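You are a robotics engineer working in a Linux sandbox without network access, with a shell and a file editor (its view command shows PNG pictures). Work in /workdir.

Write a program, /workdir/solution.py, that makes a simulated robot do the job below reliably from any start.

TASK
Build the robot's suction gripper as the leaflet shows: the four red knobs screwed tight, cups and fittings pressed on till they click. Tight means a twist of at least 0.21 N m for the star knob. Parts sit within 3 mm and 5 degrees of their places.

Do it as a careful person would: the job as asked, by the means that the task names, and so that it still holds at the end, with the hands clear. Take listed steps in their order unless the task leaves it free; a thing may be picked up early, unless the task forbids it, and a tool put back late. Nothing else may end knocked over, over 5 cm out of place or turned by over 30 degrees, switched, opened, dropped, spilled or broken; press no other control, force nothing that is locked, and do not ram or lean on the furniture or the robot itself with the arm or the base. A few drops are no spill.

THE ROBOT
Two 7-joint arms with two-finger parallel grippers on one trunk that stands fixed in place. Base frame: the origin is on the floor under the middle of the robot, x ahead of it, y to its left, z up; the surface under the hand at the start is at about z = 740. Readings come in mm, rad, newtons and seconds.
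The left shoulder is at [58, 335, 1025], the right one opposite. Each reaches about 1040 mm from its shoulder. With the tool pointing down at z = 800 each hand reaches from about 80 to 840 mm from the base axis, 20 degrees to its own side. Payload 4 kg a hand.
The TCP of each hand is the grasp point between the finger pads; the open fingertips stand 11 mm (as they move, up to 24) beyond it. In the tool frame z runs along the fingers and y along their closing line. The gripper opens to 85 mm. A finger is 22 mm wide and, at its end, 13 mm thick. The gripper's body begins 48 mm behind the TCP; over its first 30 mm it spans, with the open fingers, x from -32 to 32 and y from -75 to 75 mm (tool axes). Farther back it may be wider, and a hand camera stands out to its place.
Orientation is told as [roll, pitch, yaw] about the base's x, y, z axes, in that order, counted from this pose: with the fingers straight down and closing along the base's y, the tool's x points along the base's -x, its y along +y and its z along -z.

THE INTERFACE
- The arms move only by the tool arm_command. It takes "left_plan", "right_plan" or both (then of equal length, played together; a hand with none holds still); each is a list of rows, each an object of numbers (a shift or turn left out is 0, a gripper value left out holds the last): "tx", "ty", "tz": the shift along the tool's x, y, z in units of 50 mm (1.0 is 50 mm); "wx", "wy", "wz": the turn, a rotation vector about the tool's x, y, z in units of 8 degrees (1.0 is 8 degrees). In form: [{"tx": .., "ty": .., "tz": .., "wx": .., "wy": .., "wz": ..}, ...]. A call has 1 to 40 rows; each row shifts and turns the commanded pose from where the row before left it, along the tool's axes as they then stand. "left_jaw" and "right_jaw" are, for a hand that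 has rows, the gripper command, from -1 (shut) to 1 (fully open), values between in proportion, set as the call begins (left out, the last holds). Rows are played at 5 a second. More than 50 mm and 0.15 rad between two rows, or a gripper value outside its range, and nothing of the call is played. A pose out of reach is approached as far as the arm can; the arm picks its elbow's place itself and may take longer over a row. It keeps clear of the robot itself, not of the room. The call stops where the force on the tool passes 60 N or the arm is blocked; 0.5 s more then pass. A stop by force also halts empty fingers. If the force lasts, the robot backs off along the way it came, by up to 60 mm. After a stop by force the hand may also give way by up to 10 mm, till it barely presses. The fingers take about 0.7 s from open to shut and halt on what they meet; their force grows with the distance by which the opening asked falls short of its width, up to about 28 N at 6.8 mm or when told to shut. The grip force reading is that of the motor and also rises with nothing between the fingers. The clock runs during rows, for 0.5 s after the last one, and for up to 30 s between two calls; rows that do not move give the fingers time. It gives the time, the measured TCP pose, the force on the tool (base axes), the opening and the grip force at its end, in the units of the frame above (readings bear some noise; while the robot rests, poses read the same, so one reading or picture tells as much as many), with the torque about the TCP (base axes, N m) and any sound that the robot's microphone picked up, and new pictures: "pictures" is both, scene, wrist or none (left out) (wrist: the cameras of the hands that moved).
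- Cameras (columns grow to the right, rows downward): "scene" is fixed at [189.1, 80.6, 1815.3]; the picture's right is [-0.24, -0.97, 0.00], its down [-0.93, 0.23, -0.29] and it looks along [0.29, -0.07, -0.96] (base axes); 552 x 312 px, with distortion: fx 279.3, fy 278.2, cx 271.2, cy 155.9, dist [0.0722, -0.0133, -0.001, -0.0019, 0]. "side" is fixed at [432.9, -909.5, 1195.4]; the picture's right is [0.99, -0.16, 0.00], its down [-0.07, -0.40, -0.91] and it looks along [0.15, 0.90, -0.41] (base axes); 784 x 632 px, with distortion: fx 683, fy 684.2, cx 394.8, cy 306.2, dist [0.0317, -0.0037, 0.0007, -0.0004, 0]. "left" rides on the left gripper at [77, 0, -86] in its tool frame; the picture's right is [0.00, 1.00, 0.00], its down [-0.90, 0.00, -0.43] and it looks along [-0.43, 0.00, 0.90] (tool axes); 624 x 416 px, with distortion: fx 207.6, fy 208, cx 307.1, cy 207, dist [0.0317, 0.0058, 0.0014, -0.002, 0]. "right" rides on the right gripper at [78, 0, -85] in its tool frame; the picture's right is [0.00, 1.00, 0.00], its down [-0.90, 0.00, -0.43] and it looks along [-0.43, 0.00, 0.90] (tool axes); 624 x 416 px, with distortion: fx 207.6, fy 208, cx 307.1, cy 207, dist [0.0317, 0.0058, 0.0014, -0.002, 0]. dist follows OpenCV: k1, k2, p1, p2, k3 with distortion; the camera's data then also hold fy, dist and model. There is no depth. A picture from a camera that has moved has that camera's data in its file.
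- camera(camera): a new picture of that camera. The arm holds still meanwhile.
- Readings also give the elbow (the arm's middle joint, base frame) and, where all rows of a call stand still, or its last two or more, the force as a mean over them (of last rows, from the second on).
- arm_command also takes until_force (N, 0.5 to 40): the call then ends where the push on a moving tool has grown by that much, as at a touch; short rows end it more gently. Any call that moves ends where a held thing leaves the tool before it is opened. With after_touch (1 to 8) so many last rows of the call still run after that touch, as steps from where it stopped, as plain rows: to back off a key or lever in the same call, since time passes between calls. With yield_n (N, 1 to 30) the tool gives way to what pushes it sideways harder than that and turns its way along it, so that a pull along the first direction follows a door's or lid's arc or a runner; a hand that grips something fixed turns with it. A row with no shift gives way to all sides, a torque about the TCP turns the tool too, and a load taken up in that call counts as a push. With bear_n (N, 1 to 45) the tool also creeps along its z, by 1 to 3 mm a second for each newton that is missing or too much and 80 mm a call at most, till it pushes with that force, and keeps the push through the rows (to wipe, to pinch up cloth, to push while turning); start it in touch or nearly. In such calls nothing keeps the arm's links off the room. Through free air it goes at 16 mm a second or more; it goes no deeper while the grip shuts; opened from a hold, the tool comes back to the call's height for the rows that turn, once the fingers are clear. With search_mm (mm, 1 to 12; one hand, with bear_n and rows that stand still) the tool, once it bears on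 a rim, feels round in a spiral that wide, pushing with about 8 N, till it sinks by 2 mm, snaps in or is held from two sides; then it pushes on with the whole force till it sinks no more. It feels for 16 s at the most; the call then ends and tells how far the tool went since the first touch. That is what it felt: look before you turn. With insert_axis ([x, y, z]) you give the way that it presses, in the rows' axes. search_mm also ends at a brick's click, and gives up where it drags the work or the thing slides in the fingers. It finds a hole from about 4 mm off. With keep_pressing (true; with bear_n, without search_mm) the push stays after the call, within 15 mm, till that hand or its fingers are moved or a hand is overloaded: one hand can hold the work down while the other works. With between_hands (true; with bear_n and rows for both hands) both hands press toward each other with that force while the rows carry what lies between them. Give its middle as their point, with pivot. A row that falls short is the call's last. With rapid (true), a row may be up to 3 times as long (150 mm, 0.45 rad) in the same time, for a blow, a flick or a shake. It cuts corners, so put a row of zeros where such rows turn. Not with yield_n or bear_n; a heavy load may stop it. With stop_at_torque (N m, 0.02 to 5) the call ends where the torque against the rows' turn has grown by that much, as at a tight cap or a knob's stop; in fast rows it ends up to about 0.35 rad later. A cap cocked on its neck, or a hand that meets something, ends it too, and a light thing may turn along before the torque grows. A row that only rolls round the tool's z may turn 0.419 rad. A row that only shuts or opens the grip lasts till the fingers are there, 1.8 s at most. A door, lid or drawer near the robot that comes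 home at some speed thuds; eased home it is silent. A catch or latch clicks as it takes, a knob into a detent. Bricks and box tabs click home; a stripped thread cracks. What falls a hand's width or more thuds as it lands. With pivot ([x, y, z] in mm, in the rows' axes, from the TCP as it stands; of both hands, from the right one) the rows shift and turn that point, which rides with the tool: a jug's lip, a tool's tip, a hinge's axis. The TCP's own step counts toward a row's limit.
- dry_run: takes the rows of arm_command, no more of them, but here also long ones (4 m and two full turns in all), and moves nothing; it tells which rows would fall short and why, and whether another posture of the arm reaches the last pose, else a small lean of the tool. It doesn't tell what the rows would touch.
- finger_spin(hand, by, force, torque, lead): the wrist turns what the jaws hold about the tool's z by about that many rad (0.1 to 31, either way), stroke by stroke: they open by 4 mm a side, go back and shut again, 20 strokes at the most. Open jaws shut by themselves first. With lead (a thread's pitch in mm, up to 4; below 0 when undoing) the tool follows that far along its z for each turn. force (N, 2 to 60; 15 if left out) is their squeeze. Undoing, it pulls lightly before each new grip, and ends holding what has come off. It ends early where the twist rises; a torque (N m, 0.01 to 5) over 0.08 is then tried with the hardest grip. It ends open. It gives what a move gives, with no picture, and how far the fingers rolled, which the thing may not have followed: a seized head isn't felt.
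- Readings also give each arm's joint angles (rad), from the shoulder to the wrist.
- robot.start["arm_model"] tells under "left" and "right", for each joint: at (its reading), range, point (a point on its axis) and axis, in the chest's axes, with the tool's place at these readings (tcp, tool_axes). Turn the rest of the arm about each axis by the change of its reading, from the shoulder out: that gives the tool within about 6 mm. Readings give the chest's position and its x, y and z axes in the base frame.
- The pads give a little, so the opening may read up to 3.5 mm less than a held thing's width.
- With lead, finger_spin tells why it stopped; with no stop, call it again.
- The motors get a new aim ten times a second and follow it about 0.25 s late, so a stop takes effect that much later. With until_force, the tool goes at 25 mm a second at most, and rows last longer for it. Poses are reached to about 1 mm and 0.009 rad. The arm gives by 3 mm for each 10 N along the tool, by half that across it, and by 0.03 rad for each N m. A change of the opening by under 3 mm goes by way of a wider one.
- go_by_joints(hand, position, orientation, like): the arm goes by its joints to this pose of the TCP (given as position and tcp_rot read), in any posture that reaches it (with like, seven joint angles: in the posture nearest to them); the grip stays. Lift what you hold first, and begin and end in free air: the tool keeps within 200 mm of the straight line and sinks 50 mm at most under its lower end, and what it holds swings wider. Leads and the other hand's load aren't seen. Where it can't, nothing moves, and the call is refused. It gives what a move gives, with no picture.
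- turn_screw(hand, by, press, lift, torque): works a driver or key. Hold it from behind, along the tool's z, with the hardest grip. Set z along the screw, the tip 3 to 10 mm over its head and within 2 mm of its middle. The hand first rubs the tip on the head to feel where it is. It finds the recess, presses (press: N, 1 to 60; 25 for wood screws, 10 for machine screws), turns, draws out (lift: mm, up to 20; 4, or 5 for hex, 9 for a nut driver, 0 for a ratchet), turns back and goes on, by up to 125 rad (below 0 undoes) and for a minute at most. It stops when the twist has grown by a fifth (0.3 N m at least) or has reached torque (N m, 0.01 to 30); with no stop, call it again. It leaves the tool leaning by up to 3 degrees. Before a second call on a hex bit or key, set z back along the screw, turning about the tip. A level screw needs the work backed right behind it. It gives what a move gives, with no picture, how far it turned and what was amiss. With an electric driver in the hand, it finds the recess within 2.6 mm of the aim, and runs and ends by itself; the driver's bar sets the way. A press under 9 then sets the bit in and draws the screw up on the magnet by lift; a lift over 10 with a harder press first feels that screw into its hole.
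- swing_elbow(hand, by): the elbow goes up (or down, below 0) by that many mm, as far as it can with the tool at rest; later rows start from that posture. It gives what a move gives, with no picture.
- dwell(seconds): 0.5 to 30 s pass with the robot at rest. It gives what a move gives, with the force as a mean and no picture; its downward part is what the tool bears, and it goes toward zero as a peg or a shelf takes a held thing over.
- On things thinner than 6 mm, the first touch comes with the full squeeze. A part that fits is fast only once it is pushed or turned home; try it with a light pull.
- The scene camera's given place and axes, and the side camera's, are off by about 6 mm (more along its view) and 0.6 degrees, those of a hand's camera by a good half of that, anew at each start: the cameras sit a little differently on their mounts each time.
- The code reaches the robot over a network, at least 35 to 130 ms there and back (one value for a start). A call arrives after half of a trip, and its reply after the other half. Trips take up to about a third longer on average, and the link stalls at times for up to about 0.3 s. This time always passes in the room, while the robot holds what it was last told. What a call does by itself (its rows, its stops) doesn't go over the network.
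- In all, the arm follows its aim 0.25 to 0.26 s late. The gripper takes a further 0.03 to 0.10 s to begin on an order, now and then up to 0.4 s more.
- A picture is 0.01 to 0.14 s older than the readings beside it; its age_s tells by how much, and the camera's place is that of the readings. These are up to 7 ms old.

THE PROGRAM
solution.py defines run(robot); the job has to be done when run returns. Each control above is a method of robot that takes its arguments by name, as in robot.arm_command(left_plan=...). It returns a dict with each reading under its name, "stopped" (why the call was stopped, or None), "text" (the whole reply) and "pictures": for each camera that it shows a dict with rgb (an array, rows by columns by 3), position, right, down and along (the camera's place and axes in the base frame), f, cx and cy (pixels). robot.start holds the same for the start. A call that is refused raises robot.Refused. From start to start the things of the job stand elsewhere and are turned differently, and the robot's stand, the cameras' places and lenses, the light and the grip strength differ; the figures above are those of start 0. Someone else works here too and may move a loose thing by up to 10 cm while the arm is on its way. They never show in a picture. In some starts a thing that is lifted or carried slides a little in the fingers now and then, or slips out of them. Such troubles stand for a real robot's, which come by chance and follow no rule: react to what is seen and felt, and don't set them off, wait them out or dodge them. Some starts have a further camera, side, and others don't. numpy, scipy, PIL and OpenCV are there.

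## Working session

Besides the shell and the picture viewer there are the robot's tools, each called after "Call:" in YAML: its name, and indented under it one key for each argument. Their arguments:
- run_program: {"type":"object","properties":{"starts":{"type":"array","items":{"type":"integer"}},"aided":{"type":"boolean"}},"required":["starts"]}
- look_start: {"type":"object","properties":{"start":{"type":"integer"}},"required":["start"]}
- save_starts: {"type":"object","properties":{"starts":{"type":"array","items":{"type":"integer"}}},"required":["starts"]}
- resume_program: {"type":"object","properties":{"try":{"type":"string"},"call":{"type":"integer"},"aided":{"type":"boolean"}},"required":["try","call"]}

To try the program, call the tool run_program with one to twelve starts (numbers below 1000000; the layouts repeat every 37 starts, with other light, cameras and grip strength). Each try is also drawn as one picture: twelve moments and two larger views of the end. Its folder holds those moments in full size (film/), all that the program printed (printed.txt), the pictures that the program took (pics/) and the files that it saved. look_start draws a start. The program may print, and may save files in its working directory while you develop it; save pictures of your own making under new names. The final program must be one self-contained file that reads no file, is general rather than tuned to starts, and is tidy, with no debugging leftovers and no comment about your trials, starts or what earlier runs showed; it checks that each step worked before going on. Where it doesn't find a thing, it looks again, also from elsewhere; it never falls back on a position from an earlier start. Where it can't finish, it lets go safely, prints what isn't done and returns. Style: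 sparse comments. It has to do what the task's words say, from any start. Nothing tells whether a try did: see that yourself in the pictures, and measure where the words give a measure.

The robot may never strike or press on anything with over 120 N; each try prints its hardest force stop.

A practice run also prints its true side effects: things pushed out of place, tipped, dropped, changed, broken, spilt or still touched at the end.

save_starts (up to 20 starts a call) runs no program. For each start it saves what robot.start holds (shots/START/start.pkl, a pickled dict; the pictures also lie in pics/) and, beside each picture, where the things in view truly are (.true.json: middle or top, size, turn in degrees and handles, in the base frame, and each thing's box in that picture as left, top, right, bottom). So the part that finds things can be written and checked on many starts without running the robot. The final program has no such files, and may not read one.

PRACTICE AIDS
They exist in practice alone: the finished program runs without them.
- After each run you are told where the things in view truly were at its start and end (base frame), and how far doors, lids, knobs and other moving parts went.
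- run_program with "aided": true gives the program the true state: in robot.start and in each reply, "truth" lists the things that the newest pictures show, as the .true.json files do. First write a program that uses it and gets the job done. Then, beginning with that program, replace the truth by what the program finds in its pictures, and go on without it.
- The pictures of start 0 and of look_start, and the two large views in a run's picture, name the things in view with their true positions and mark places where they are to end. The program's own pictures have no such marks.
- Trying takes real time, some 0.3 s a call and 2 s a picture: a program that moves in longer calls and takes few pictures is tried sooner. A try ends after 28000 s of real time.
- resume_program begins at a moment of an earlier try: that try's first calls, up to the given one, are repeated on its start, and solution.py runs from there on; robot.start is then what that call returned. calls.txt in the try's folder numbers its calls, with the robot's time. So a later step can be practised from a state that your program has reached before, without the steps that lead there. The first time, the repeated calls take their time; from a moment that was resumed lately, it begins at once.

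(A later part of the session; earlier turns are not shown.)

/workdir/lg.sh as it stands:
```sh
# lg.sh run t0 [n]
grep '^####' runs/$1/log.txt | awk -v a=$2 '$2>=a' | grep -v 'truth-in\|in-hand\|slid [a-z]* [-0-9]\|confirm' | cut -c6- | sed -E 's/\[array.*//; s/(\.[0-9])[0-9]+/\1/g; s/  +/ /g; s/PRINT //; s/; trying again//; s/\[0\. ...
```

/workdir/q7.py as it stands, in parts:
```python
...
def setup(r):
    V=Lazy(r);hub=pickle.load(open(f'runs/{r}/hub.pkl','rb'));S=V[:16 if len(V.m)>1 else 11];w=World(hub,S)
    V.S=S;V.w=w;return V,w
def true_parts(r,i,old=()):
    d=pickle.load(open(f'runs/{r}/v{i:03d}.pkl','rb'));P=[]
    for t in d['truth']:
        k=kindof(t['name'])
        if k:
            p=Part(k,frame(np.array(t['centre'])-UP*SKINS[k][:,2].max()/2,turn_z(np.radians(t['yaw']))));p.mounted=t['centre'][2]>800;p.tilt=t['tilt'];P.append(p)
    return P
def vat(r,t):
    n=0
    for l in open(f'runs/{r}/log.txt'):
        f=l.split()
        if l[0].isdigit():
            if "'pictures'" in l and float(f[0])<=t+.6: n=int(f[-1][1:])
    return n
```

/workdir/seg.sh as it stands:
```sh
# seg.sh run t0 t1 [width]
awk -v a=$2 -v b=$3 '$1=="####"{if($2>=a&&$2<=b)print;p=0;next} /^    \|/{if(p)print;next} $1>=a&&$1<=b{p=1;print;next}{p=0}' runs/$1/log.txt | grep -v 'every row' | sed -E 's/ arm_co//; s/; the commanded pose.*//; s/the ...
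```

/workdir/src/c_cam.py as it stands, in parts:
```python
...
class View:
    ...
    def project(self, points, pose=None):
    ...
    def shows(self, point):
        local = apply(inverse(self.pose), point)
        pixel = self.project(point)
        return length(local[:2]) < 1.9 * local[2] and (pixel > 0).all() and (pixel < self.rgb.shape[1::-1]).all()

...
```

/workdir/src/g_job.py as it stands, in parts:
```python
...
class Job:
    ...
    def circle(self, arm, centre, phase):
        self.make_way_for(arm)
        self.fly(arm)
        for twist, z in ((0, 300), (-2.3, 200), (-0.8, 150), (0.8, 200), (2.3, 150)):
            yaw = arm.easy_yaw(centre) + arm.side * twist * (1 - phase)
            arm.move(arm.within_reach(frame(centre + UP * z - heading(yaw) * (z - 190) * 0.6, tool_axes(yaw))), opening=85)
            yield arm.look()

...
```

Call:
run_program:
  starts: [109,112,101,118,136,107,113,140]
  aided: true

```text
start 109: the program ran to its end; ended at 2904 s after 1375 calls; force stops 2, the hardest at 78 N; side effects: grip knob2 on the floor; picture: runs/024_start109/film.png
truly, at the start (base frame, mm): gripper boom middle [477.0, -18.0, 755.0], turned 18.0 degrees; gripper boom middle [663.0, 267.0, 755.0], turned 19.0 degrees; gripper boom middle [478.0, 311.0, 755.0], turned 83.0 degrees; gripper boom middle [528.0, 127.0, 755.0], turned -14.0 degrees; star knob middle [512.0, 207.0, 750.0], turned -45.0 degrees; bellows cup middle [740.0, -376.0, 755.0], turned 151.0 degrees; star knob middle [422.0, -278.0, 750.0], turned 95.0 degrees; bellows cup middle [672.0, -288.0, 755.0], turned -50.0 degrees; star knob middle [605.0, 53.0, 750.0], turned 45.0 degrees; bellows cup middle [539.0, -288.0, 755.0], turned -139.0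 degrees; star knob middle [665.0, 176.0, 750.0], turned 123.0 degrees; bellows cup middle [637.0, -426.0, 755.0], turned 42.0 degrees; vacuum filter middle [655.0, -58.0, 761.0], turned -83.0 degrees; vacuum ejector middle [464.0, -448.0, 760.0], turned -40.0 degrees; exhaust silencer middle [629.0, -189.0, 759.0], turned 13.0 degrees; panel sensor middle [425.0, -341.0, 763.0], turned 6.0 degrees
truly, at the end (base frame, mm): gripper boom middle [639.0, -229.0, 815.0], turned -45.0 degrees; gripper boom middle [481.0, -71.0, 815.0], turned 135.0 degrees; gripper boom middle [481.0, -229.0, 815.0], turned -136.0 degrees; gripper boom middle [640.0, -71.0, 815.0], turned 45.0 degrees; star knob middle [613.0, -203.0, 826.0], turned -12.0 degrees; bellows cup middle [667.0, -256.0, 836.0], turned 123.0 degrees; star knob middle [507.0, -97.0, 826.0], turned -123.0 degrees; bellows cup middle [654.0, -426.0, 756.0], turned 19.0 degrees; star knob middle [369.0, -281.0, 10.0], turned 80.0 degrees; bellows cup middle [667.0, -43.0, 836.0], turned 160.0 degrees; star knob middle [613.0, -97.0, 826.0], turned 172.0 degrees; bellows cup middle [453.0, -44.0, 836.0], turned 171.0 degrees; vacuum filter middle [659.0, 96.0, 761.0], turned -48.0 degrees; vacuum ejector middle [464.0, -448.0, 760.0], turned -40.0 degrees; exhaust silencer middle [686.0, -174.0, 759.0], turned 3.0 degrees; panel sensor middle [425.0, -341.0, 763.0], turned 6.0 degrees
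DROP boom ok 74
DROP boom ok 212
DROP knob ok 289
DROP knob LOST
DROP cup ok 918
real 2885 sim 2904 cpu 366

start 112: the program ran to its end; ended at 2901 s after 1424 calls; force stops 1, the hardest at 74 N; side effects: none; picture: runs/024_start112/film.png
truly, at the start (base frame, mm): gripper boom middle [265.0, 697.0, 755.0], turned -101.0 degrees; gripper boom middle [399.0, 555.0, 755.0], turned 48.0 degrees; gripper boom middle [583.0, 592.0, 755.0], turned 169.0 degrees; gripper boom middle [473.0, 879.0, 755.0], turned 16.0 degrees; star knob middle [484.0, 707.0, 750.0], turned 33.0 degrees; bellows cup middle [277.0, 506.0, 755.0], turned -96.0 degrees; star knob middle [227.0, 575.0, 750.0], turned 147.0 degrees; bellows cup middle [428.0, 153.0, 755.0], turned -157.0 degrees; star knob middle [280.0, 422.0, 750.0], turned -50.0 degrees; bellows cup middle [368.0, 74.0, 755.0], turned 97.0 degrees; star knob middle [530.0, 537.0, 750.0], turned 157.0 degrees; bellows cup middle [594.0, 395.0, 755.0], turned 101.0 degrees; vacuum filter middle [314.0, -77.0, 761.0], turned -4.0 degrees; vacuum ejector middle [689.0, 121.0, 760.0], turned 179.0 degrees; exhaust silencer middle [497.0, 289.0, 759.0], turned -91.0 degrees; panel sensor middle [407.0, 291.0, 763.0], turned -10.0 degrees
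truly, at the end (base frame, mm): gripper boom middle [331.0, 479.0, 815.0], turned 134.0 degrees; gripper boom middle [490.0, 480.0, 815.0], turned 45.0 degrees; gripper boom middle [331.0, 321.0, 815.0], turned -135.0 degrees; gripper boom middle [490.0, 321.0, 815.0], turned -45.0 degrees; star knob middle [463.0, 453.0, 826.0], turned 112.0 degrees; bellows cup middle [347.0, 527.0, 755.0], turned -1.0 degrees; star knob middle [463.0, 347.0, 826.0], turned -85.0 degrees; bellows cup middle [518.0, 293.0, 836.0], turned -142.0 degrees; star knob middle [357.0, 347.0, 826.0], turned 162.0 degrees; bellows cup middle [304.0, 507.0, 836.0], turned 155.0 degrees; star knob middle [357.0, 453.0, 826.0], turned 101.0 degrees; bellows cup middle [517.0, 507.0, 836.0], turned 116.0 degrees; vacuum filter middle [314.0, -77.0, 761.0], turned -4.0 degrees; vacuum ejector middle [689.0, 121.0, 760.0], turned 179.0 degrees; exhaust silencer middle [551.0, 227.0, 759.0], turned -61.0 degrees; panel sensor middle [248.0, 225.0, 763.0], turned 20.0 degrees
DROP boom ok 60
DROP boom ok 291
DROP knob ok 239
DROP knob ok 352
real 2984 sim 2901 cpu 389

start 101: the program ran to its end; ended at 1604 s after 817 calls; force stops 0; side effects: none; picture: runs/024_start101/film.png
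truly, at the start (base frame, mm): gripper boom middle [410.0, 302.0, 755.0], turned 16.0 degrees; gripper boom middle [458.0, 511.0, 755.0], turned 48.0 degrees; gripper boom middle [355.0, 538.0, 755.0], turned 94.0 degrees; gripper boom middle [668.0, 389.0, 755.0], turned -76.0 degrees; star knob middle [557.0, 343.0, 750.0], turned -61.0 degrees; bellows cup middle [568.0, 48.0, 755.0], turned -116.0 degrees; star knob middle [388.0, -58.0, 750.0], turned 7.0 degrees; bellows cup middle [550.0, -32.0, 755.0], turned 44.0 degrees; star knob middle [626.0, 232.0, 750.0], turned 136.0 degrees; bellows cup middle [528.0, 173.0, 755.0], turned -11.0 degrees; star knob middle [360.0, 422.0, 750.0], turned 164.0 degrees; bellows cup middle [366.0, 230.0, 755.0], turned -157.0 degrees; vacuum filter middle [292.0, -129.0, 761.0], turned -141.0 degrees; vacuum ejector middle [290.0, 96.0, 760.0], turned 86.0 degrees; exhaust silencer middle [461.0, -65.0, 759.0], turned 45.0 degrees; panel sensor middle [461.0, -355.0, 763.0], turned 129.0 degrees
truly, at the end (base frame, mm): gripper boom middle [488.0, 179.0, 815.0], turned 45.0 degrees; gripper boom middle [332.0, 21.0, 815.0], turned -135.0 degrees; gripper boom middle [331.0, 179.0, 815.0], turned 135.0 degrees; gripper boom middle [490.0, 21.0, 815.0], turned -45.0 degrees; star knob middle [463.0, 153.0, 826.0], turned -3.0 degrees; bellows cup middle [517.0, -7.0, 836.0], turned -116.0 degrees; star knob middle [463.0, 47.0, 826.0], turned 105.0 degrees; bellows cup middle [304.0, -7.0, 836.0], turned -86.0 degrees; star knob middle [357.0, 47.0, 826.0], turned 92.0 degrees; bellows cup middle [516.0, 207.0, 836.0], turned -26.0 degrees; star knob middle [357.0, 153.0, 826.0], turned -140.0 degrees; bellows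 cup middle [303.0, 206.0, 836.0], turned -157.0 degrees; vacuum filter middle [470.0, 100.0, 821.0], turned -126.0 degrees; vacuum ejector middle [410.0, 100.0, 821.0], turned -90.0 degrees; exhaust silencer middle [410.0, 82.0, 851.0], turned 169.0 degrees; panel sensor middle [350.0, 100.0, 824.0], turned 72.0 degrees
DROP boom ok 62
DROP knob ok 276
DROP cup ok 144
DROP silencer ok 101
DROP sensor ok 96
The gripper is built.
real 1700 sim 1604 cpu 145

start 118: the program ran to its end; ended at 2900 s after 1273 calls; force stops 0; side effects: grip cup1 is still touched; picture: runs/024_start118/film.png
truly, at the start (base frame, mm): gripper boom middle [808.0, 334.0, 755.0], turned 49.0 degrees; gripper boom middle [717.0, 311.0, 755.0], turned 106.0 degrees; gripper boom middle [485.0, 267.0, 755.0], turned 176.0 degrees; gripper boom middle [743.0, 169.0, 755.0], turned -133.0 degrees; star knob middle [461.0, 199.0, 750.0], turned 173.0 degrees; bellows cup middle [747.0, -60.0, 755.0], turned 171.0 degrees; star knob middle [484.0, -25.0, 750.0], turned 136.0 degrees; bellows cup middle [584.0, -327.0, 755.0], turned -159.0 degrees; star knob middle [598.0, -128.0, 750.0], turned 96.0 degrees; bellows cup middle [703.0, -397.0, 755.0], turned -126.0 degrees; star knob middle [731.0, 25.0, 750.0], turned 86.0 degrees; bellows cup middle [462.0, -339.0, 755.0], turned 89.0 degrees; vacuum filter middle [679.0, -195.0, 761.0], turned 69.0 degrees; vacuum ejector middle [497.0, -204.0, 760.0], turned -151.0 degrees; exhaust silencer middle [613.0, -212.0, 759.0], turned 96.0 degrees; panel sensor middle [608.0, -268.0, 763.0], turned -152.0 degrees
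truly, at the end (base frame, mm): gripper boom middle [531.0, 78.0, 815.0], turned 135.0 degrees; gripper boom middle [689.0, 79.0, 815.0], turned 45.0 degrees; gripper boom middle [689.0, -79.0, 815.0], turned -45.0 degrees; gripper boom middle [531.0, -79.0, 815.0], turned -135.0 degrees; star knob middle [663.0, -53.0, 826.0], turned -120.0 degrees; bellows cup middle [717.0, 106.0, 836.0], turned -101.0 degrees; star knob middle [557.0, -53.0, 826.0], turned -37.0 degrees; bellows cup middle [690.0, 232.0, 756.0], turned 28.0 degrees; star knob middle [663.0, 53.0, 826.0], turned -122.0 degrees; bellows cup middle [600.0, 275.0, 755.0], turned -37.0 degrees; star knob middle [557.0, 53.0, 826.0], turned 111.0 degrees; bellows cup middle [800.0, 248.0, 755.0], turned -173.0 degrees; vacuum filter middle [679.0, -195.0, 761.0], turned 69.0 degrees; vacuum ejector middle [497.0, -204.0, 760.0], turned -151.0 degrees; exhaust silencer middle [613.0, -212.0, 759.0], turned 96.0 degrees; panel sensor middle [608.0, -268.0, 763.0], turned -152.0 degrees
DROP boom ok 78
DROP boom ok 675
DROP knob ok 267
DROP knob ok 265
real 2788 sim 2900 cpu 384

start 136: the program ran to its end; ended at 1648 s after 801 calls; force stops 0; side effects: none; picture: runs/024_start136/film.png
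truly, at the start (base frame, mm): gripper boom middle [435.0, 237.0, 755.0], turned 36.0 degrees; gripper boom middle [617.0, 225.0, 755.0], turned 104.0 degrees; gripper boom middle [734.0, 203.0, 755.0], turned -42.0 degrees; gripper boom middle [543.0, 95.0, 755.0], turned 164.0 degrees; star knob middle [452.0, 36.0, 750.0], turned -131.0 degrees; bellows cup middle [464.0, -343.0, 755.0], turned -69.0 degrees; star knob middle [773.0, -32.0, 750.0], turned 36.0 degrees; bellows cup middle [462.0, -75.0, 755.0], turned -83.0 degrees; star knob middle [657.0, -41.0, 750.0], turned 63.0 degrees; bellows cup middle [556.0, -248.0, 755.0], turned -70.0 degrees; star knob middle [442.0, 155.0, 750.0], turned 74.0 degrees; bellows cup middle [479.0, -230.0, 755.0], turned -131.0 degrees; vacuum filter middle [737.0, -475.0, 761.0], turned -103.0 degrees; vacuum ejector middle [543.0, -479.0, 760.0], turned 50.0 degrees; exhaust silencer middle [461.0, -285.0, 759.0], turned 116.0 degrees; panel sensor middle [719.0, -418.0, 763.0], turned -30.0 degrees
truly, at the end (base frame, mm): gripper boom middle [481.0, -21.0, 815.0], turned 135.0 degrees; gripper boom middle [639.0, -179.0, 815.0], turned -45.0 degrees; gripper boom middle [639.0, -21.0, 815.0], turned 45.0 degrees; gripper boom middle [481.0, -180.0, 815.0], turned -135.0 degrees; star knob middle [507.0, -47.0, 826.0], turned -43.0 degrees; bellows cup middle [453.0, 7.0, 836.0], turned -55.0 degrees; star knob middle [613.0, -47.0, 826.0], turned 177.0 degrees; bellows cup middle [666.0, 7.0, 836.0], turned -83.0 degrees; star knob middle [613.0, -153.0, 826.0], turned -171.0 degrees; bellows cup middle [667.0, -207.0, 836.0], turned -115.0 degrees; star knob middle [507.0, -153.0, 826.0], turned 119.0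 degrees; bellows cup middle [454.0, -207.0, 836.0], turned 86.0 degrees; vacuum filter middle [620.0, -100.0, 821.0], turned -28.0 degrees; vacuum ejector middle [560.0, -100.0, 821.0], turned -90.0 degrees; exhaust silencer middle [560.0, -118.0, 851.0], turned 133.0 degrees; panel sensor middle [500.0, -100.0, 824.0], turned -8.0 degrees
DROP cup ok 182
DROP silencer ok 94
DROP sensor ok 88
The gripper is built.
real 1727 sim 1648 cpu 135

start 107: the program ran to its end; ended at 1688 s after 640 calls; force stops 0; side effects: grip knob1 on the floor; picture: runs/024_start107/film.png
truly, at the start (base frame, mm): gripper boom middle [669.0, -195.0, 755.0], turned -101.0 degrees; gripper boom middle [823.0, -110.0, 755.0], turned -38.0 degrees; gripper boom middle [803.0, -276.0, 755.0], turned -146.0 degrees; gripper boom middle [998.0, -343.0, 755.0], turned 129.0 degrees; star knob middle [658.0, -374.0, 750.0], turned 107.0 degrees; bellows cup middle [487.0, -680.0, 755.0], turned 23.0 degrees; star knob middle [657.0, -570.0, 750.0], turned 142.0 degrees; bellows cup middle [476.0, -358.0, 755.0], turned 101.0 degrees; star knob middle [423.0, -648.0, 750.0], turned 88.0 degrees; bellows cup middle [541.0, -749.0, 755.0], turned 101.0 degrees; star knob middle [557.0, -338.0, 750.0], turned -63.0 degrees; bellows cup middle [496.0, -803.0, 755.0], turned -137.0 degrees; vacuum filter middle [444.0, -556.0, 761.0], turned -57.0 degrees; vacuum ejector middle [444.0, -760.0, 760.0], turned 87.0 degrees; exhaust silencer middle [353.0, -409.0, 759.0], turned 18.0 degrees; panel sensor middle [331.0, -571.0, 763.0], turned -99.0 degrees
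truly, at the end (base frame, mm): gripper boom middle [650.0, -466.0, 815.0], turned 0.0 degrees; gripper boom middle [537.0, -355.0, 815.0], turned 90.0 degrees; gripper boom middle [538.0, -578.0, 815.0], turned -90.0 degrees; gripper boom middle [666.0, -855.0, 755.0], turned 87.0 degrees; star knob middle [778.0, -421.0, 750.0], turned 90.0 degrees; bellows cup middle [487.0, -680.0, 755.0], turned 23.0 degrees; star knob middle [3746.0, 1148.0, 14.0], turned 24.0 degrees; bellows cup middle [476.0, -358.0, 755.0], turned 101.0 degrees; star knob middle [423.0, -648.0, 750.0], turned 88.0 degrees; bellows cup middle [541.0, -749.0, 755.0], turned 101.0 degrees; star knob middle [547.0, -229.0, 750.0], turned -75.0 degrees; bellows cup middle [496.0, -803.0, 755.0], turned -137.0 degrees; vacuum filter middle [444.0, -556.0, 761.0], turned -57.0 degrees; vacuum ejector middle [444.0, -760.0, 760.0], turned 87.0 degrees; exhaust silencer middle [353.0, -409.0, 759.0], turned 18.0 degrees; panel sensor middle [331.0, -571.0, 763.0], turned -99.0 degrees
DROP boom ok 218
DROP boom ok 583
Stopping: a boom could not be fitted.
Not fitted: boom, knob, knob, knob, knob, cup, cup, cup, cup, filter, ejector, silencer, sensor.
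real 1719 sim 1688 cpu 447

start 113: the program ran to its end; ended at 2229 s after 1186 calls; force stops 0; side effects: none; picture: runs/024_start113/film.png
truly, at the start (base frame, mm): gripper boom middle [428.0, 82.0, 755.0], turned -131.0 degrees; gripper boom middle [720.0, 273.0, 755.0], turned 84.0 degrees; gripper boom middle [576.0, 269.0, 755.0], turned -112.0 degrees; gripper boom middle [733.0, 17.0, 755.0], turned 55.0 degrees; star knob middle [641.0, -162.0, 750.0], turned 114.0 degrees; bellows cup middle [737.0, -470.0, 755.0], turned 42.0 degrees; star knob middle [445.0, -29.0, 750.0], turned -90.0 degrees; bellows cup middle [615.0, -484.0, 755.0], turned 158.0 degrees; star knob middle [641.0, 30.0, 750.0], turned 20.0 degrees; bellows cup middle [650.0, -374.0, 755.0], turned 136.0 degrees; star knob middle [455.0, -101.0, 750.0], turned -23.0 degrees; bellows cup middle [742.0, -234.0, 755.0], turned 90.0 degrees; vacuum filter middle [737.0, -355.0, 761.0], turned 98.0 degrees; vacuum ejector middle [465.0, -248.0, 760.0], turned 70.0 degrees; exhaust silencer middle [695.0, -281.0, 759.0], turned -25.0 degrees; panel sensor middle [592.0, -430.0, 763.0], turned -171.0 degrees
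truly, at the end (base frame, mm): gripper boom middle [481.0, -21.0, 815.0], turned 135.0 degrees; gripper boom middle [640.0, -180.0, 815.0], turned -45.0 degrees; gripper boom middle [481.0, -180.0, 815.0], turned -135.0 degrees; gripper boom middle [640.0, -20.0, 815.0], turned 45.0 degrees; star knob middle [507.0, -153.0, 826.0], turned -127.0 degrees; bellows cup middle [667.0, -207.0, 836.0], turned 57.0 degrees; star knob middle [507.0, -47.0, 826.0], turned 23.0 degrees; bellows cup middle [453.0, -208.0, 836.0], turned 148.0 degrees; star knob middle [613.0, -47.0, 826.0], turned 96.0 degrees; bellows cup middle [667.0, 7.0, 836.0], turned 166.0 degrees; star knob middle [613.0, -153.0, 826.0], turned 133.0 degrees; bellows cup middle [454.0, 6.0, 836.0], turned -177.0 degrees; vacuum filter middle [620.0, -100.0, 821.0], turned -83.0 degrees; vacuum ejector middle [560.0, -100.0, 821.0], turned -90.0 degrees; exhaust silencer middle [560.0, -118.0, 851.0], turned 19.0 degrees; panel sensor middle [500.0, -100.0, 824.0], turned 77.0 degrees
DROP boom ok 78
DROP knob ok 161
DROP cup ok 104
DROP cup ok 197
DROP filter ok 46
DROP sensor ok 303
The gripper is built.
real 2362 sim 2229 cpu 243

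start 140: the program ran to its end; ended at 2076 s after 943 calls; force stops 0; side effects: grip filter on the floor; picture: runs/024_start140/film.png
truly, at the start (base frame, mm): gripper boom middle [276.0, 152.0, 755.0], turned -50.0 degrees; gripper boom middle [418.0, 341.0, 755.0], turned -79.0 degrees; gripper boom middle [571.0, 286.0, 755.0], turned 90.0 degrees; gripper boom middle [543.0, 92.0, 755.0], turned -17.0 degrees; star knob middle [343.0, 435.0, 750.0], turned 75.0 degrees; bellows cup middle [431.0, -222.0, 755.0], turned 47.0 degrees; star knob middle [420.0, 125.0, 750.0], turned 118.0 degrees; bellows cup middle [362.0, -137.0, 755.0], turned 23.0 degrees; star knob middle [582.0, -37.0, 750.0], turned 25.0 degrees; bellows cup middle [273.0, -18.0, 755.0], turned -49.0 degrees; star knob middle [500.0, 407.0, 750.0], turned 119.0 degrees; bellows cup middle [260.0, -130.0, 755.0], turned -145.0 degrees; vacuum filter middle [448.0, -123.0, 761.0], turned 179.0 degrees; vacuum ejector middle [335.0, -336.0, 760.0], turned 77.0 degrees; exhaust silencer middle [272.0, -192.0, 759.0], turned 174.0 degrees; panel sensor middle [341.0, -81.0, 763.0], turned -82.0 degrees
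truly, at the end (base frame, mm): gripper boom middle [489.0, -78.0, 815.0], turned -45.0 degrees; gripper boom middle [331.0, 79.0, 815.0], turned 136.0 degrees; gripper boom middle [488.0, 79.0, 815.0], turned 45.0 degrees; gripper boom middle [331.0, -80.0, 815.0], turned -135.0 degrees; star knob middle [357.0, 53.0, 826.0], turned 175.0 degrees; bellows cup middle [517.0, -106.0, 836.0], turned 47.0 degrees; star knob middle [463.0, 53.0, 826.0], turned -100.0 degrees; bellows cup middle [516.0, 106.0, 836.0], turned -36.0 degrees; star knob middle [463.0, -53.0, 826.0], turned 113.0 degrees; bellows cup middle [303.0, -108.0, 836.0], turned 146.0 degrees; star knob middle [357.0, -53.0, 826.0], turned 149.0 degrees; bellows cup middle [303.0, 107.0, 836.0], turned -112.0 degrees; vacuum ejector middle [410.0, 0.0, 821.0], turned -90.0 degrees; exhaust silencer middle [410.0, -18.0, 851.0], turned -171.0 degrees; panel sensor middle [350.0, 0.0, 824.0], turned -127.0 degrees
DROP knob ok 209
DROP knob ok 160
DROP cup ok 239
DROP filter LOST
DROP ejector ok 50
The gripper is built.
real 2102 sim 2076 cpu 210
```

```bash
cd /workdir; sh lg.sh 024_start112 1700 90
```

```text
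1701 mounted knob 0.8 1.0
1701 > knob [38.7 -550.6 10.] blocked 0
1706 pick knob left cost 0.0 lean 0 
1728 touch [-0.2 0.1 -0.1] [-0.3 -0.4 -0.3]
1836 mounted knob 0.8 1.0
1836 > cup [184.1 -5. 15.] blocked 0
1843 pick cup left cost 0.0 lean 0 
1862 touch [-1.0 0.5 9.3] [-0.9 -0.4 0.8]
1870 press [2.1 -2.2 -0.4] []
1871 press [3.7 -1.7 -1.2] []
1873 press [5.9 -1.9 -3.5] []
1874 cup did not click.
1898 settle cup 3666.2 2953.8 3672.8 [0. 0. 1.] [-0. -0.0 1.] 
1898 > cup [-69.3 271.9 15.] blocked 0
1903 pick cup left cost 0.0 lean 0 
1923 touch [-0.1 -0.2 8.9] [0.2 -0.1 0.3]
1928 forget cup [-67.5 271.8 15.]
1928 cup slipped out of the fingers.
1938 found cup [122.9 199.7 15.2] 0.4
1946 settle cup 2357.9 2357.9 2658.2 [0. 1. 0.] [0.1 0.9 0.2] 
1946 > cup [116.8 195.1 19.7] blocked 1
1954 pick cup left cost 4.8 lean 30 
1970 forget cup [115.6 196.4 19.7]
1970 cup slipped out of the fingers.
1977 found cup [101. 220.9 19.7] 0.4
1987 settle cup 1982.5 1982.5 2299.8 [0. 1. 0.] [-0.1 0.9 0.1] 
1987 > cup [111.6 222.4 19.7] blocked 1
1998 pick cup left cost 2.8 lean 50 
2033 settle cup 3693.9 2826.1 3711.1 [0. 0. 1.] [-0. 0.0 1.] 
2033 > cup [167.2 179.0 15.] blocked 0
2038 pick cup left cost 0.0 lean 0 
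2058 touch [1.3 1.2 0.1] [4.3 1.7 -0.4]
2063 mounted cup 0.9 1.0
2063 > cup [18.4 -247.1 15.] blocked 0
2067 pick cup left cost 0.0 lean 0 
2086 touch [1.3 -0.4 -0.0] [0.4 3.3 0.1]
2091 mounted cup 0.9 1.0
2091 > cup [-41.5 -326.4 15.] blocked 0
2094 pick cup left cost 0.0 lean 0 
2108 DROP cup [-106.4 105.8 143.3]
2112 forget cup [-42.5 -327.8 15.]
2112 cup slipped out of the fingers.
2120 found cup [-76.6 282.2 15.2] 0.1
2129 forget cup [-76.6 282.2 15.2]
2139 found cup [-204.4 -45.5 15.] 0.0
2144 forget cup [-204.4 -45.5 15.]
2167 found cup [-108.7 64.2 19.7] 0.4
2171 forget cup [-108.7 64.2 19.7]
2189 found cup [-79.2 66.9 75.2] 0.3
2198 forget cup [-79.2 66.9 75.2]
2210 found cup [-61.2 114.3 15.] 0.2
2218 forget cup [-61.2 114.3 15.]
2268 found cup [-175.0 396.6 15.2] 0.0
2276 forget cup [-175.0 396.6 15.2]
2284 found cup [-88.7 41.7 75.2] 0.2
2290 forget cup [-88.7 41.7 75.2]
2298 found cup [-17.0 90.0 19.7] 0.0
2304 forget cup [-17.0 90.0 19.7]
2314 found cup [449.3 -568.8 19.7] 0.0
2327 forget cup [449.3 -568.8 19.7]
2350 found cup [-195.1 548.3 19.7] 0.0
2360 forget cup [-195.1 548.3 19.7]
2388 arm was stopped on its way.
2405 found cup [-182.9 172.8 15.2] 0.2
2409 forget cup [-182.9 172.8 15.2]
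2418 found cup [-136.7 -56.9 15.2] 0.1
2422 forget cup [-136.7 -56.9 15.2]
2433 found cup [-101.1 239.4 15.2] 0.2
2440 forget cup [-101.1 239.4 15.2]
2451 found cup [-198.0 -8.7 15.2] 0.2
2456 forget cup [-198.0 -8.7 15.2]
2468 found cup [-92.6 248.5 15.2] 0.1
2475 forget cup [-92.6 248.5 15.2]
2644 > cup [59.4 252.2 15.] blocked 0
2651 pick cup left cost 0.0 lean 0 
2672 touch [-1.0 0.0 22.3] [-0.3 -0.2 0.3]
2689 press [0.8 -1.4 19.1] []
2690 cup did not click.
2710 settle cup 1753.9 1753.9 1769.6 [0. 0.8 0.5] [-0.0 0.8 0.5] 
2710 > cup [-124.5 212.3 15.2] blocked 1
2718 pick cup left cost 2.1 lean 10 
2750 settle cup 2882.2 2389.7 2893.5 [0. 0. 1.] [-0.0 -0.0 1.] 
2750 > cup [-136.5 200.3 15.] blocked 0
2755 pick cup left cost 0.0 lean 0 
2770 cup slid in the fingers.
2794 settle cup 3511.7 3511.7 3540.4 [0. 0.8 0.5] [0.0 0.8 0.5] 
2794 > cup [-133.6 196.5 15.2] blocked 1
2803 pick cup left cost 2.1 lean 10 
2838 settle cup 3681.9 3305.6 3691.9 [0. 0. 1.] [-0.0 0.0 1.] 
2838 > cup [-133.6 199.5 15.] blocked 0
```

```bash
cd /workdir; sh lg.sh 024_start118 2000 70
```

```text
2036 mounted knob 0.8 1.0
2036 > cup [112.6 -273.1 15.] blocked 0
2043 pick cup right cost 4.5 lean 23 
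2059 DROP cup [103.4 106.0 143.9]
2063 forget cup [114.1 -273.3 15.]
2063 cup slipped out of the fingers.
2259 > cup [-25.1 -327.5 15.] blocked 0
2270 pick cup right cost 4.1 lean 23 
2295 touch [-1.1 -0.0 30.2] [-1.1 0.4 0.6]
2308 press [8.3 -3.0 29.9] []
2308 cup did not click.
2339 settle cup 4361.4 3466.7 4370.9 [0. 0. 1.] [-0.0 -0.0 1.] 
2339 > cup [-5.6 246.5 15.] blocked 0
2343 pick cup left cost 0.7 lean 0 
2358 cup slid in the fingers.
2378 settle cup 3503.9 3503.9 3511.2 [0. 0.8 0.5] [0.0 0.8 0.4] 
2378 > cup [86.0 233.3 15.2] blocked 1
2386 pick cup left cost 2.0 lean 10 
2418 settle cup 3993.6 3150.7 4001.7 [0. 0. 1.] [0.0 -0.0 1.] 
2418 > cup [94.1 -397.0 15.] blocked 0
2428 pick cup right cost 4.5 lean 23 
2444 cup slid in the fingers.
2449 forget cup [94.7 -397.7 15.]
2449 cup slipped out of the fingers.
2464 found cup [-10.0 261.9 15.2] 0.0
2653 settle cup 2861.7 2861.7 2871.2 [0. 0.8 0.5] [0.0 0.8 0.5] 
2653 > cup [-8.9 259.4 15.2] blocked 1
2669 pick cup left cost 1.4 lean 20 
2703 settle cup 4163.2 3257.8 4191.4 [0. 0. 1.] [0.0 -0. 1.] 
2703 > cup [-148.1 -339.3 15.] blocked 0
2710 pick cup left cost 3.1 lean 11 
2726 cup slid in the fingers.
2749 settle cup 5007.9 3991.4 5033.7 [0. 0. 1.] [-0.0 -0.0 1.] 
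2749 > cup [190.0 247.8 15.] blocked 0
2754 pick cup left cost 3.2 lean 11 
2768 cup slid in the fingers.
2800 settle cup 3187.8 3187.8 3213.4 [0. 0.8 0.5] [-0.1 0.8 0.5] 
2800 > cup [197.5 249.8 15.2] blocked 1
2809 pick cup left cost 1.3 lean 20 
2850 settle cup 4358.9 3664.7 4374.9 [0. 0. 1.] [0.0 0. 1.] 
2850 > cup [91.1 226.3 15.] blocked 0
2855 pick cup left cost 0.7 lean 0 
2875 touch [1.4 -2.8 22.7] [0.8 -0.8 1.3]
2892 press [1.6 -1. 22.2] []
2893 cup did not click.
2900 ^^^^^^^^^^^^^^^^^^^^^^^^^^^^^^^
2900 real 2788 sim 2900 cpu 384
```

```bash
cd /workdir; sh seg.sh 024_start112 1843 1876 230; echo; sh seg.sh 024_start112 1915 1929 230
```

```text
#### 1843 pick cup left cost 0.0 lean 0 [0. 0. 0.]
1843.9 l n1 {'left_jaw': 0.26} p[595.7,396.9,841.3] r[-0.002,-0.002,3.138] F[-0.2,0.0,-0.1] Tz0.01 w53.7 v167
1844.9 l n2 {'pictures': 'wrist'} p[595.7,396.9,841.3] r[-0.002,-0.002,3.138] F[-0.1,0.1,0.3] Tz0.02 w53.7 v167
#### 1845 confirm cup 0.98 1.00
1846.0 l n1 {} p[593.8,396.0,824.0] r[0.001,0.003,3.138] F[-1.0,0.5,0.2] Tz0.01 w53.7 v168
1848.7 l n5 {'until_force': 6} p[594.9,394.7,771.4] r[0.003,0.003,3.138] F[0.5,0.8,0.0] Tz0.01 w53.7 v168
1849.9 l n1 {'left_jaw': -1.0} p[595.0,394.7,771.4] r[0.001,0.003,3.138] F[-0.2,0.0,0.1] Tz0.01 w38.7 v168
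1850.9 l n2 {'pictures': 'wrist'} p[595.0,394.7,771.4] r[0.001,0.003,3.138] F[-0.3,-0.2,0.5] Tz-0.03 w38.7 v168
#### 1851 in-hand cup match 0.98 [-0.05  0.   -0.  ] miss [-0.47 -0.29 -2.26]
1852.5 l n2 {'until_force': 8} p[594.0,395.1,791.5] r[0.001,0.003,3.138] F[-0.9,0.5,-0.8] Tz-0.01 w38.7 v169
1855.2 l n10 {} p[513.3,502.3,880.6] r[0.0,-0.005,-2.88] F[-0.4,0.6,0.0] Tz0.0 w38.5 v169
1856.2 l n2 {'pictures': 'wrist'} p[513.5,502.2,880.5] r[0.0,-0.005,-2.88] F[0.1,-0.3,0.1] Tz-0.04 w38.5 v169
#### 1856 slid cup -1.2228895651327596
#### 1856 truth-in-hand (tool axes) [ 0.58 -1.87 -0.9 ]
1857.8 l n3 {'until_force': 5} p[520.1,507.5,871.0] r[-0.002,0.006,-2.881] F[-0.4,0.3,-0.3] Tz-0.02 w38.5 v170
1858.5 l n1 {'until_force': 5} p[520.1,507.9,868.2] r[-0.002,0.006,-2.881] F[0.1,0.4,-0.6] Tz0.0 w38.5 v170
1859.4 l n1 {'until_force': 5} p[519.4,508.4,865.0] r[-0.002,0.007,-2.881] F[0.1,0.4,-0.3] Tz0.02 w38.5 v170
1860.2 l n1 {} p[517.6,506.6,866.4] r[-0.002,0.007,-2.881] F[0.2,-0.3,0.1] Tz-0.02 w38.5 v170
1861.6 l n6 {'until_force': 5} p[515.7,506.6,861.7] r[-0.002,0.005,-2.881] F[-0.9,-0.4,0.8] Tz-0.05 w38.5 v170
    | stopped in row 4 : TOUCH
#### 1862 touch [-1.08  0.5   9.3 ] [-0.9 -0.4  0.8]
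1869.5 l n6 {'bear_n': 22,'search_mm': 4} p[518.9,503.9,852.0] r[-0.005,0.019,-2.883] F[-0.5,0.5,2.2] Tz0.02 w38.5 v170
    | the left tool went since the first touch: [2.9,-2.6,-9.5]
    | stopped in row 6 : it sank and bears again,or is held from two sides
#### 1870 press [ 2.12 -2.2  -0.4 ] []
1871.3 l n6 {'bear_n': 24} p[520.5,504.4,851.2] r[-0.003,0.028,-2.881] F[-5.1,-0.6,23.7] Tz0.04 w38.5 v170
#### 1871 press [ 3.72 -1.7  -1.2 ] []
1873.2 l n6 {'bear_n': 35} p[522.7,504.2,848.9] r[-0.006,0.037,-2.883] F[-5.3,-1.4,33.6] Tz0.0 w38.5 v170
#### 1873 press [ 5.92 -1.9  -3.5 ] []
1874.3 l n4 {'until_force': 10} p[522.6,504.2,849.3] r[-0.003,0.026,-2.881] F[1.7,-0.3,2.6] Tz-0.02 w38.5 v170
    | stopped in row 2 : TOUCH
#### 1874 PRINT the cup did not click; trying again.

1916.8 l n12 {} p[517.3,506.2,883.4] r[0.002,0.004,-2.883] F[-0.4,-0.7,1.0] Tz0.01 w35.7 v176
1917.8 l n2 {'pictures': 'wrist'} p[517.2,506.4,883.6] r[0.002,0.004,-2.883] F[-0.7,0.4,0.1] Tz0.0 w35.7 v176
#### 1918 slid cup -0.3910971248851103
#### 1918 truth-in-hand (tool axes) [-7.01  0.91 -0.52]
1919.1 l n2 {'until_force': 5} p[515.0,505.8,875.2] r[-0.004,-0.004,-2.884] F[0.1,0.6,-0.3] Tz-0.02 w35.7 v177
1919.9 l n1 {'until_force': 5} p[514.4,504.7,871.6] r[-0.004,-0.004,-2.884] F[0.2,0.2,-0.9] Tz-0.01 w35.7 v177
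1920.8 l n1 {'until_force': 5} p[513.9,504.9,869.1] r[-0.004,-0.004,-2.882] F[0.1,0.0,-0.2] Tz-0.02 w35.7 v177
1921.6 l n1 {} p[515.5,505.1,868.0] r[-0.004,-0.004,-2.884] F[0.7,-0.1,-0.7] Tz-0.01 w35.7 v177
1923.1 l n6 {'until_force': 5} p[515.9,505.4,865.0] r[-0.004,-0.004,-2.884] F[0.2,-0.1,0.3] Tz0.0 w35.1 v177
    | stopped in row 4 : TOUCH
#### 1923 touch [-0.12 -0.28  8.9 ] [ 0.2 -0.1  0.3]
1927.1 l n6 {'bear_n': 22,'search_mm': 4} p[509.6,511.5,848.3] r[-0.033,-0.009,-2.873] F[-0.6,0.4,1.5] Tz-0.06 w30.3 v177
    | the left tool went since the first touch: [-6.1,5.3,-15.3]
    | stopped in row 6 : it sank and bears again,or is held from two sides
1928.3 l n1 {'left_jaw': 0.26} p[510.8,511.3,847.1] r[-0.035,-0.009,-2.873] F[0.4,0.4,-0.8] Tz0.01 w54.1 v177
#### 1928 PRINT forget cup [-67.52 271.8   15.  ]
#### 1928 PRINT the cup slipped out of the fingers; trying again.
```

```bash
cd /workdir; for r in runs/02[1-4]_*; do grep '^####' $r/log.txt | awk -v r=${r#runs/} '/ pick /{k=$4} / touch /{if(k=="cup"||k=="filter"||k=="ejector"||k=="silencer"||k=="sensor"){s=$0; sub(/.*touch \[/,"",s); sub(/\].*/,"",s); n=split(s,a," "); printf " %s:%.0f", substr(k,1,3), a[3]}} / press /{printf "p"} /did not click/{printf "X"} END{print "  " r}'; done
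```

```text
 cup:10p cup:0 cup:-0 cup:-0 fil:9p eje:9pX eje:9pX eje:9pX eje:9pX eje:9pX eje:9pX eje:9pX eje:9pX eje:9pX eje:9pX eje:9pX eje:9pX eje:9pp sil:12pX sil:12pX sil:12pX sil:12pX sil:12pX sil:-3pp sen:-0  021_start38
  021_start44
 cup:-0 cup:7p cup:8p cup:-0 fil:0 eje:9p sil:2 sen:-0  021_start49
 cup:-2pp cup:0 cup:-0  021_start58
 cup:-0 cup:10p cup:-0 cup:7p fil:0 eje:0 sil:1 sen:-0  021_start62
 cup:-0 cup:-3pp cup:8p cup:10p fil:10p eje:7p sil:10pX sil:1 sen:-0  021_start64
 cup:-0 cup:-0 cup:-0 cup:9p fil:-0 eje:9p sil:1 sen:0  021_start70
  021_start72
  022_start74
  022_start77
  022_start79
  022_start80
  022_start83
  022_start87
  022_start92
  022_start94
 cup:-0 cup:0 cup:9p cup:-0 fil:-0 eje:9p  023_start101
 cup:8p cup:0 cup:8p cup:8p fil:1 eje:9p sil:1ppX  023_start107
  023_start109
 cup:-0 cup:-0 cup:9ppX cup:9p fil:0 eje:-0 sil:2ppX  023_start112
 cup:6p cup:8p cup:8p cup:7p fil:0  023_start113
 cup:8p cup:8p cup:8p  023_start118
 cup:-0 cup:8p cup:-0 cup:8p fil:0 eje:1p sil:1 sen:0  023_start132
 cup:0 cup:8p cup:8p cup:8p fil:0 eje:9p  023_start136
 cup:-0 cup:7p cup:8p cup:8p fil:9p eje:0 sil:1 sen:0  024_start101
  024_start107
 cup:7p cup:33pX cup:28pX cup:0 cup:-0  024_start109
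 cup:9pppX cup:9 cup:0 cup:-0 cup:22pX  024_start112
 cup:-0 cup:9p cup:7p cup:10p fil:-0 eje:0 sil:1 sen:0  024_start113
 cup:30pX cup:23pX  024_start118
 cup:-0 cup:0 cup:0 cup:-0 fil:8p eje:9p sil:1 sen:0  024_start136
 cup:-0 cup:0 cup:-0 cup:7p eje:0 sil:1 sen:9p  024_start140
```

```bash
cd /workdir; sh seg.sh 024_start112 1898 1918 200; cat q20.py | head -40; cat q7.py | head -60
```

```text
#### 1898 settle cup 3666.2507189097923 2953.8881356841994 3672.84735271727 [0. 0. 1.] [-0.   -0.02  1.  ] [array([   0.97,   1.  ,2177.26]),array([   0.97,   1.  ,1662.96])]
#### 1898 step cup cup [-69.31 271.93  15.  ] blocked 0
1903.4 l n17 {} p[342.9,673.1,838.6] r[0.0,0.002,-2.351] F[-1.8,0.5,0.2] Tz0.0 w84.7 v174
#### 1903 pick cup left cost 0.0 lean 0 [0. 0. 0.]
1904.6 l n1 {'left_jaw': 0.26} p[343.3,672.9,838.3] r[-0.004,0.0,-2.353] F[-0.1,0.3,0.6] Tz0.0 w54.0 v174
1905.6 l n2 {'pictures': 'wrist'} p[343.2,672.9,838.3] r[-0.004,0.0,-2.353] F[-0.7,-0.8,0.4] Tz0.0 w54.0 v174
#### 1906 confirm cup 0.84 1.00
1906.8 l n1 {} p[342.1,671.4,822.3] r[0.005,0.0,-2.353] F[-0.2,0.7,0.1] Tz0.0 w54.0 v175
1909.4 l n5 {'until_force': 6} p[342.4,672.2,773.9] r[0.005,0.002,-2.353] F[-0.5,-1.2,0.0] Tz0.01 w54.0 v175
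1910.9 l n1 {'left_jaw': -1.0} p[342.7,671.8,775.1] r[0.003,0.005,-2.353] F[0.1,1.6,2.9] Tz0.01 w36.2 v175
1911.9 l n2 {'pictures': 'wrist'} p[342.6,671.4,775.1] r[0.003,0.005,-2.353] F[0.8,1.4,2.5] Tz-0.01 w36.2 v175
#### 1912 in-hand cup match 0.76 [-2.22 -0.   -0.01] miss [-0.03 -1.31  1.44]
1913.5 l n2 {'until_force': 8} p[341.6,670.9,794.5] r[0.005,0.003,-2.353] F[0.0,-0.2,-0.5] Tz-0.02 w35.7 v176
1916.8 l n12 {} p[517.3,506.2,883.4] r[0.002,0.004,-2.883] F[-0.4,-0.7,1.0] Tz0.01 w35.7 v176
1917.8 l n2 {'pictures': 'wrist'} p[517.2,506.4,883.6] r[0.002,0.004,-2.883] F[-0.7,0.4,0.1] Tz0.0 w35.7 v176
#### 1918 slid cup -0.3910971248851103
#### 1918 truth-in-hand (tool axes) [-7.01  0.91 -0.52]
# q20.py run,time,kind ... : redo settle on the two views before that time, with overlay
from q7 import *
np.set_printoptions(precision=2)
out=[];S={}
def ov(v,p,w):
    cx,cy=v.project(p.middle).astype(int);R=int(max(30,(75 if p.kind=='boom' else 45)/(length(p.middle-v.pose[:3,3])/208)));Z=200/(2*R)
    im=cv2.resize(np.pad(v.rgb[:,:,::-1],((200,200),(200,200),(0,0)))[cy+200-R:cy+200+R,cx+200-R:cx+200+R],(200,200),interpolation=cv2.INTER_CUBIC);raw=im.copy()
    for so,pl in p.bodies():
        P=(v.project(apply(pl,so.corners))-[cx-R,cy-R]+.5)*Z-.5
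        cv2.polylines(im,[cv2.convexHull((P*16).astype(np.int32))],True,(0,255,0),1,cv2.LINE_AA,4)
    return np.vstack([raw,im])
for a in sys.argv[1:]:
    r,t,k=a.split(',')[:3];i=int(t[1:]) if t[0]=='v' else vat(r,float(t))
    if r not in S: S[r]=setup(r)
    V,w=S[r];vs=[V[i-1],V[i]];P=true_parts(r,i)
    c=[p for p in P if p.kind==k];p=min(c,key=lambda p:length(p.middle-vs[1].tool[:3,3])-100*(p.tilt>10))
    w.parts=[q for q in P];true=apply(p.pose,UP*SKINS[k][:,2].max()/2);p.mounted=False
    p.pose=resting(k,np.eye(3),*true[:2],TABLE+60*(true[2]>800))
    import builtins;builtins.debug=lambda *a:print('   ',*a)
    w.settle(p,vs);builtins.debug=lambda *a:None
    print(a,i,'true',w.local(true),p.tilt,'got',w.local(apply(p.pose,UP*SKINS[k][:,2].max()/2)),'%.0f'%np.degrees(np.arccos(p.pose[2,2])),p in w.parts)
    out+=[ov(v,p,w) for v in vs]
while len(out)%8 and len(out)>8: out.append(out[0]*0)
cv2.imwrite('v/a.png',np.vstack([np.hstack(out[k:k+8]) for k in range(0,len(out),8)]))
from p1 import *
def kindof(n): return next((k for k in COUNTS if k in n),None)
class Lazy:
    def __init__(s,r):
        s.r=r;s.m=pickle.load(open(f'runs/{r}/mounts.pkl','rb'));s.arms={};s.n=len(glob.glob(f'runs/{r}/v[0-9]*.pkl'));s.w=None
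    def __len__(s): return s.n
    def __getitem__(s,i):
        if isinstance(i,slice): return [s[k] for k in range(s.n)[i]]
        if i>=s.n: raise IndexError
        d=pickle.load(open(f'runs/{s.r}/v{i:03d}.pkl','rb'));a=s.arms.setdefault(d['arm'],FakeArm(d,s.m[d['arm']]));a.pose=d['tool'];a.opening=d['opening']
        v=View(d['pic'],a);return s.w.prepare(v) if s.w else v
def setup(r):
    V=Lazy(r);hub=pickle.load(open(f'runs/{r}/hub.pkl','rb'));S=V[:16 if len(V.m)>1 else 11];w=World(hub,S)
    V.S=S;V.w=w;return V,w
def true_parts(r,i,old=()):
    d=pickle.load(open(f'runs/{r}/v{i:03d}.pkl','rb'));P=[]
    for t in d['truth']:
        k=kindof(t['name'])
        if k:
            p=Part(k,frame(np.array(t['centre'])-UP*SKINS[k][:,2].max()/2,turn_z(np.radians(t['yaw']))));p.mounted=t['centre'][2]>800;p.tilt=t['tilt'];P.append(p)
    return P
def vat(r,t):
    n=0
    for l in open(f'runs/{r}/log.txt'):
        f=l.split()
        if l[0].isdigit():
            if "'pictures'" in l and float(f[0])<=t+.6: n=int(f[-1][1:])
    return n
```

```bash
cd /workdir; cat > q27.py <<'EOF'
# q27.py run vN vN ... : show saved views side by side with true parts overlaid
from q7 import *
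r=sys.argv[1];V,w=setup(r);out=[]
for a in sys.argv[2:]:
    i=int(a[1:]) if a[0]=='v' else vat(r,float(a));v=V[i];im=cv2.resize(v.rgb[:,:,::-1],None,fx=1,fy=1)
    for p in true_parts(r,i):
        if v.shows(p.middle):
            c=v.project(p.middle);cv2.circle(im,tuple(c.astype(int)),2,(0,255,0),-1)
    cv2.putText(im,str(i),(5,20),0,.7,(0,0,255),2);out.append(im)
while len(out)%2: out.append(out[0]*0)
cv2.imwrite('v/a.png',np.vstack([np.hstack(out[k:k+2]) for k in range(0,len(out),2)]))
EOF
python q27.py 024_start112 v174 v175 v176 v169
```

```text
(no output)
```

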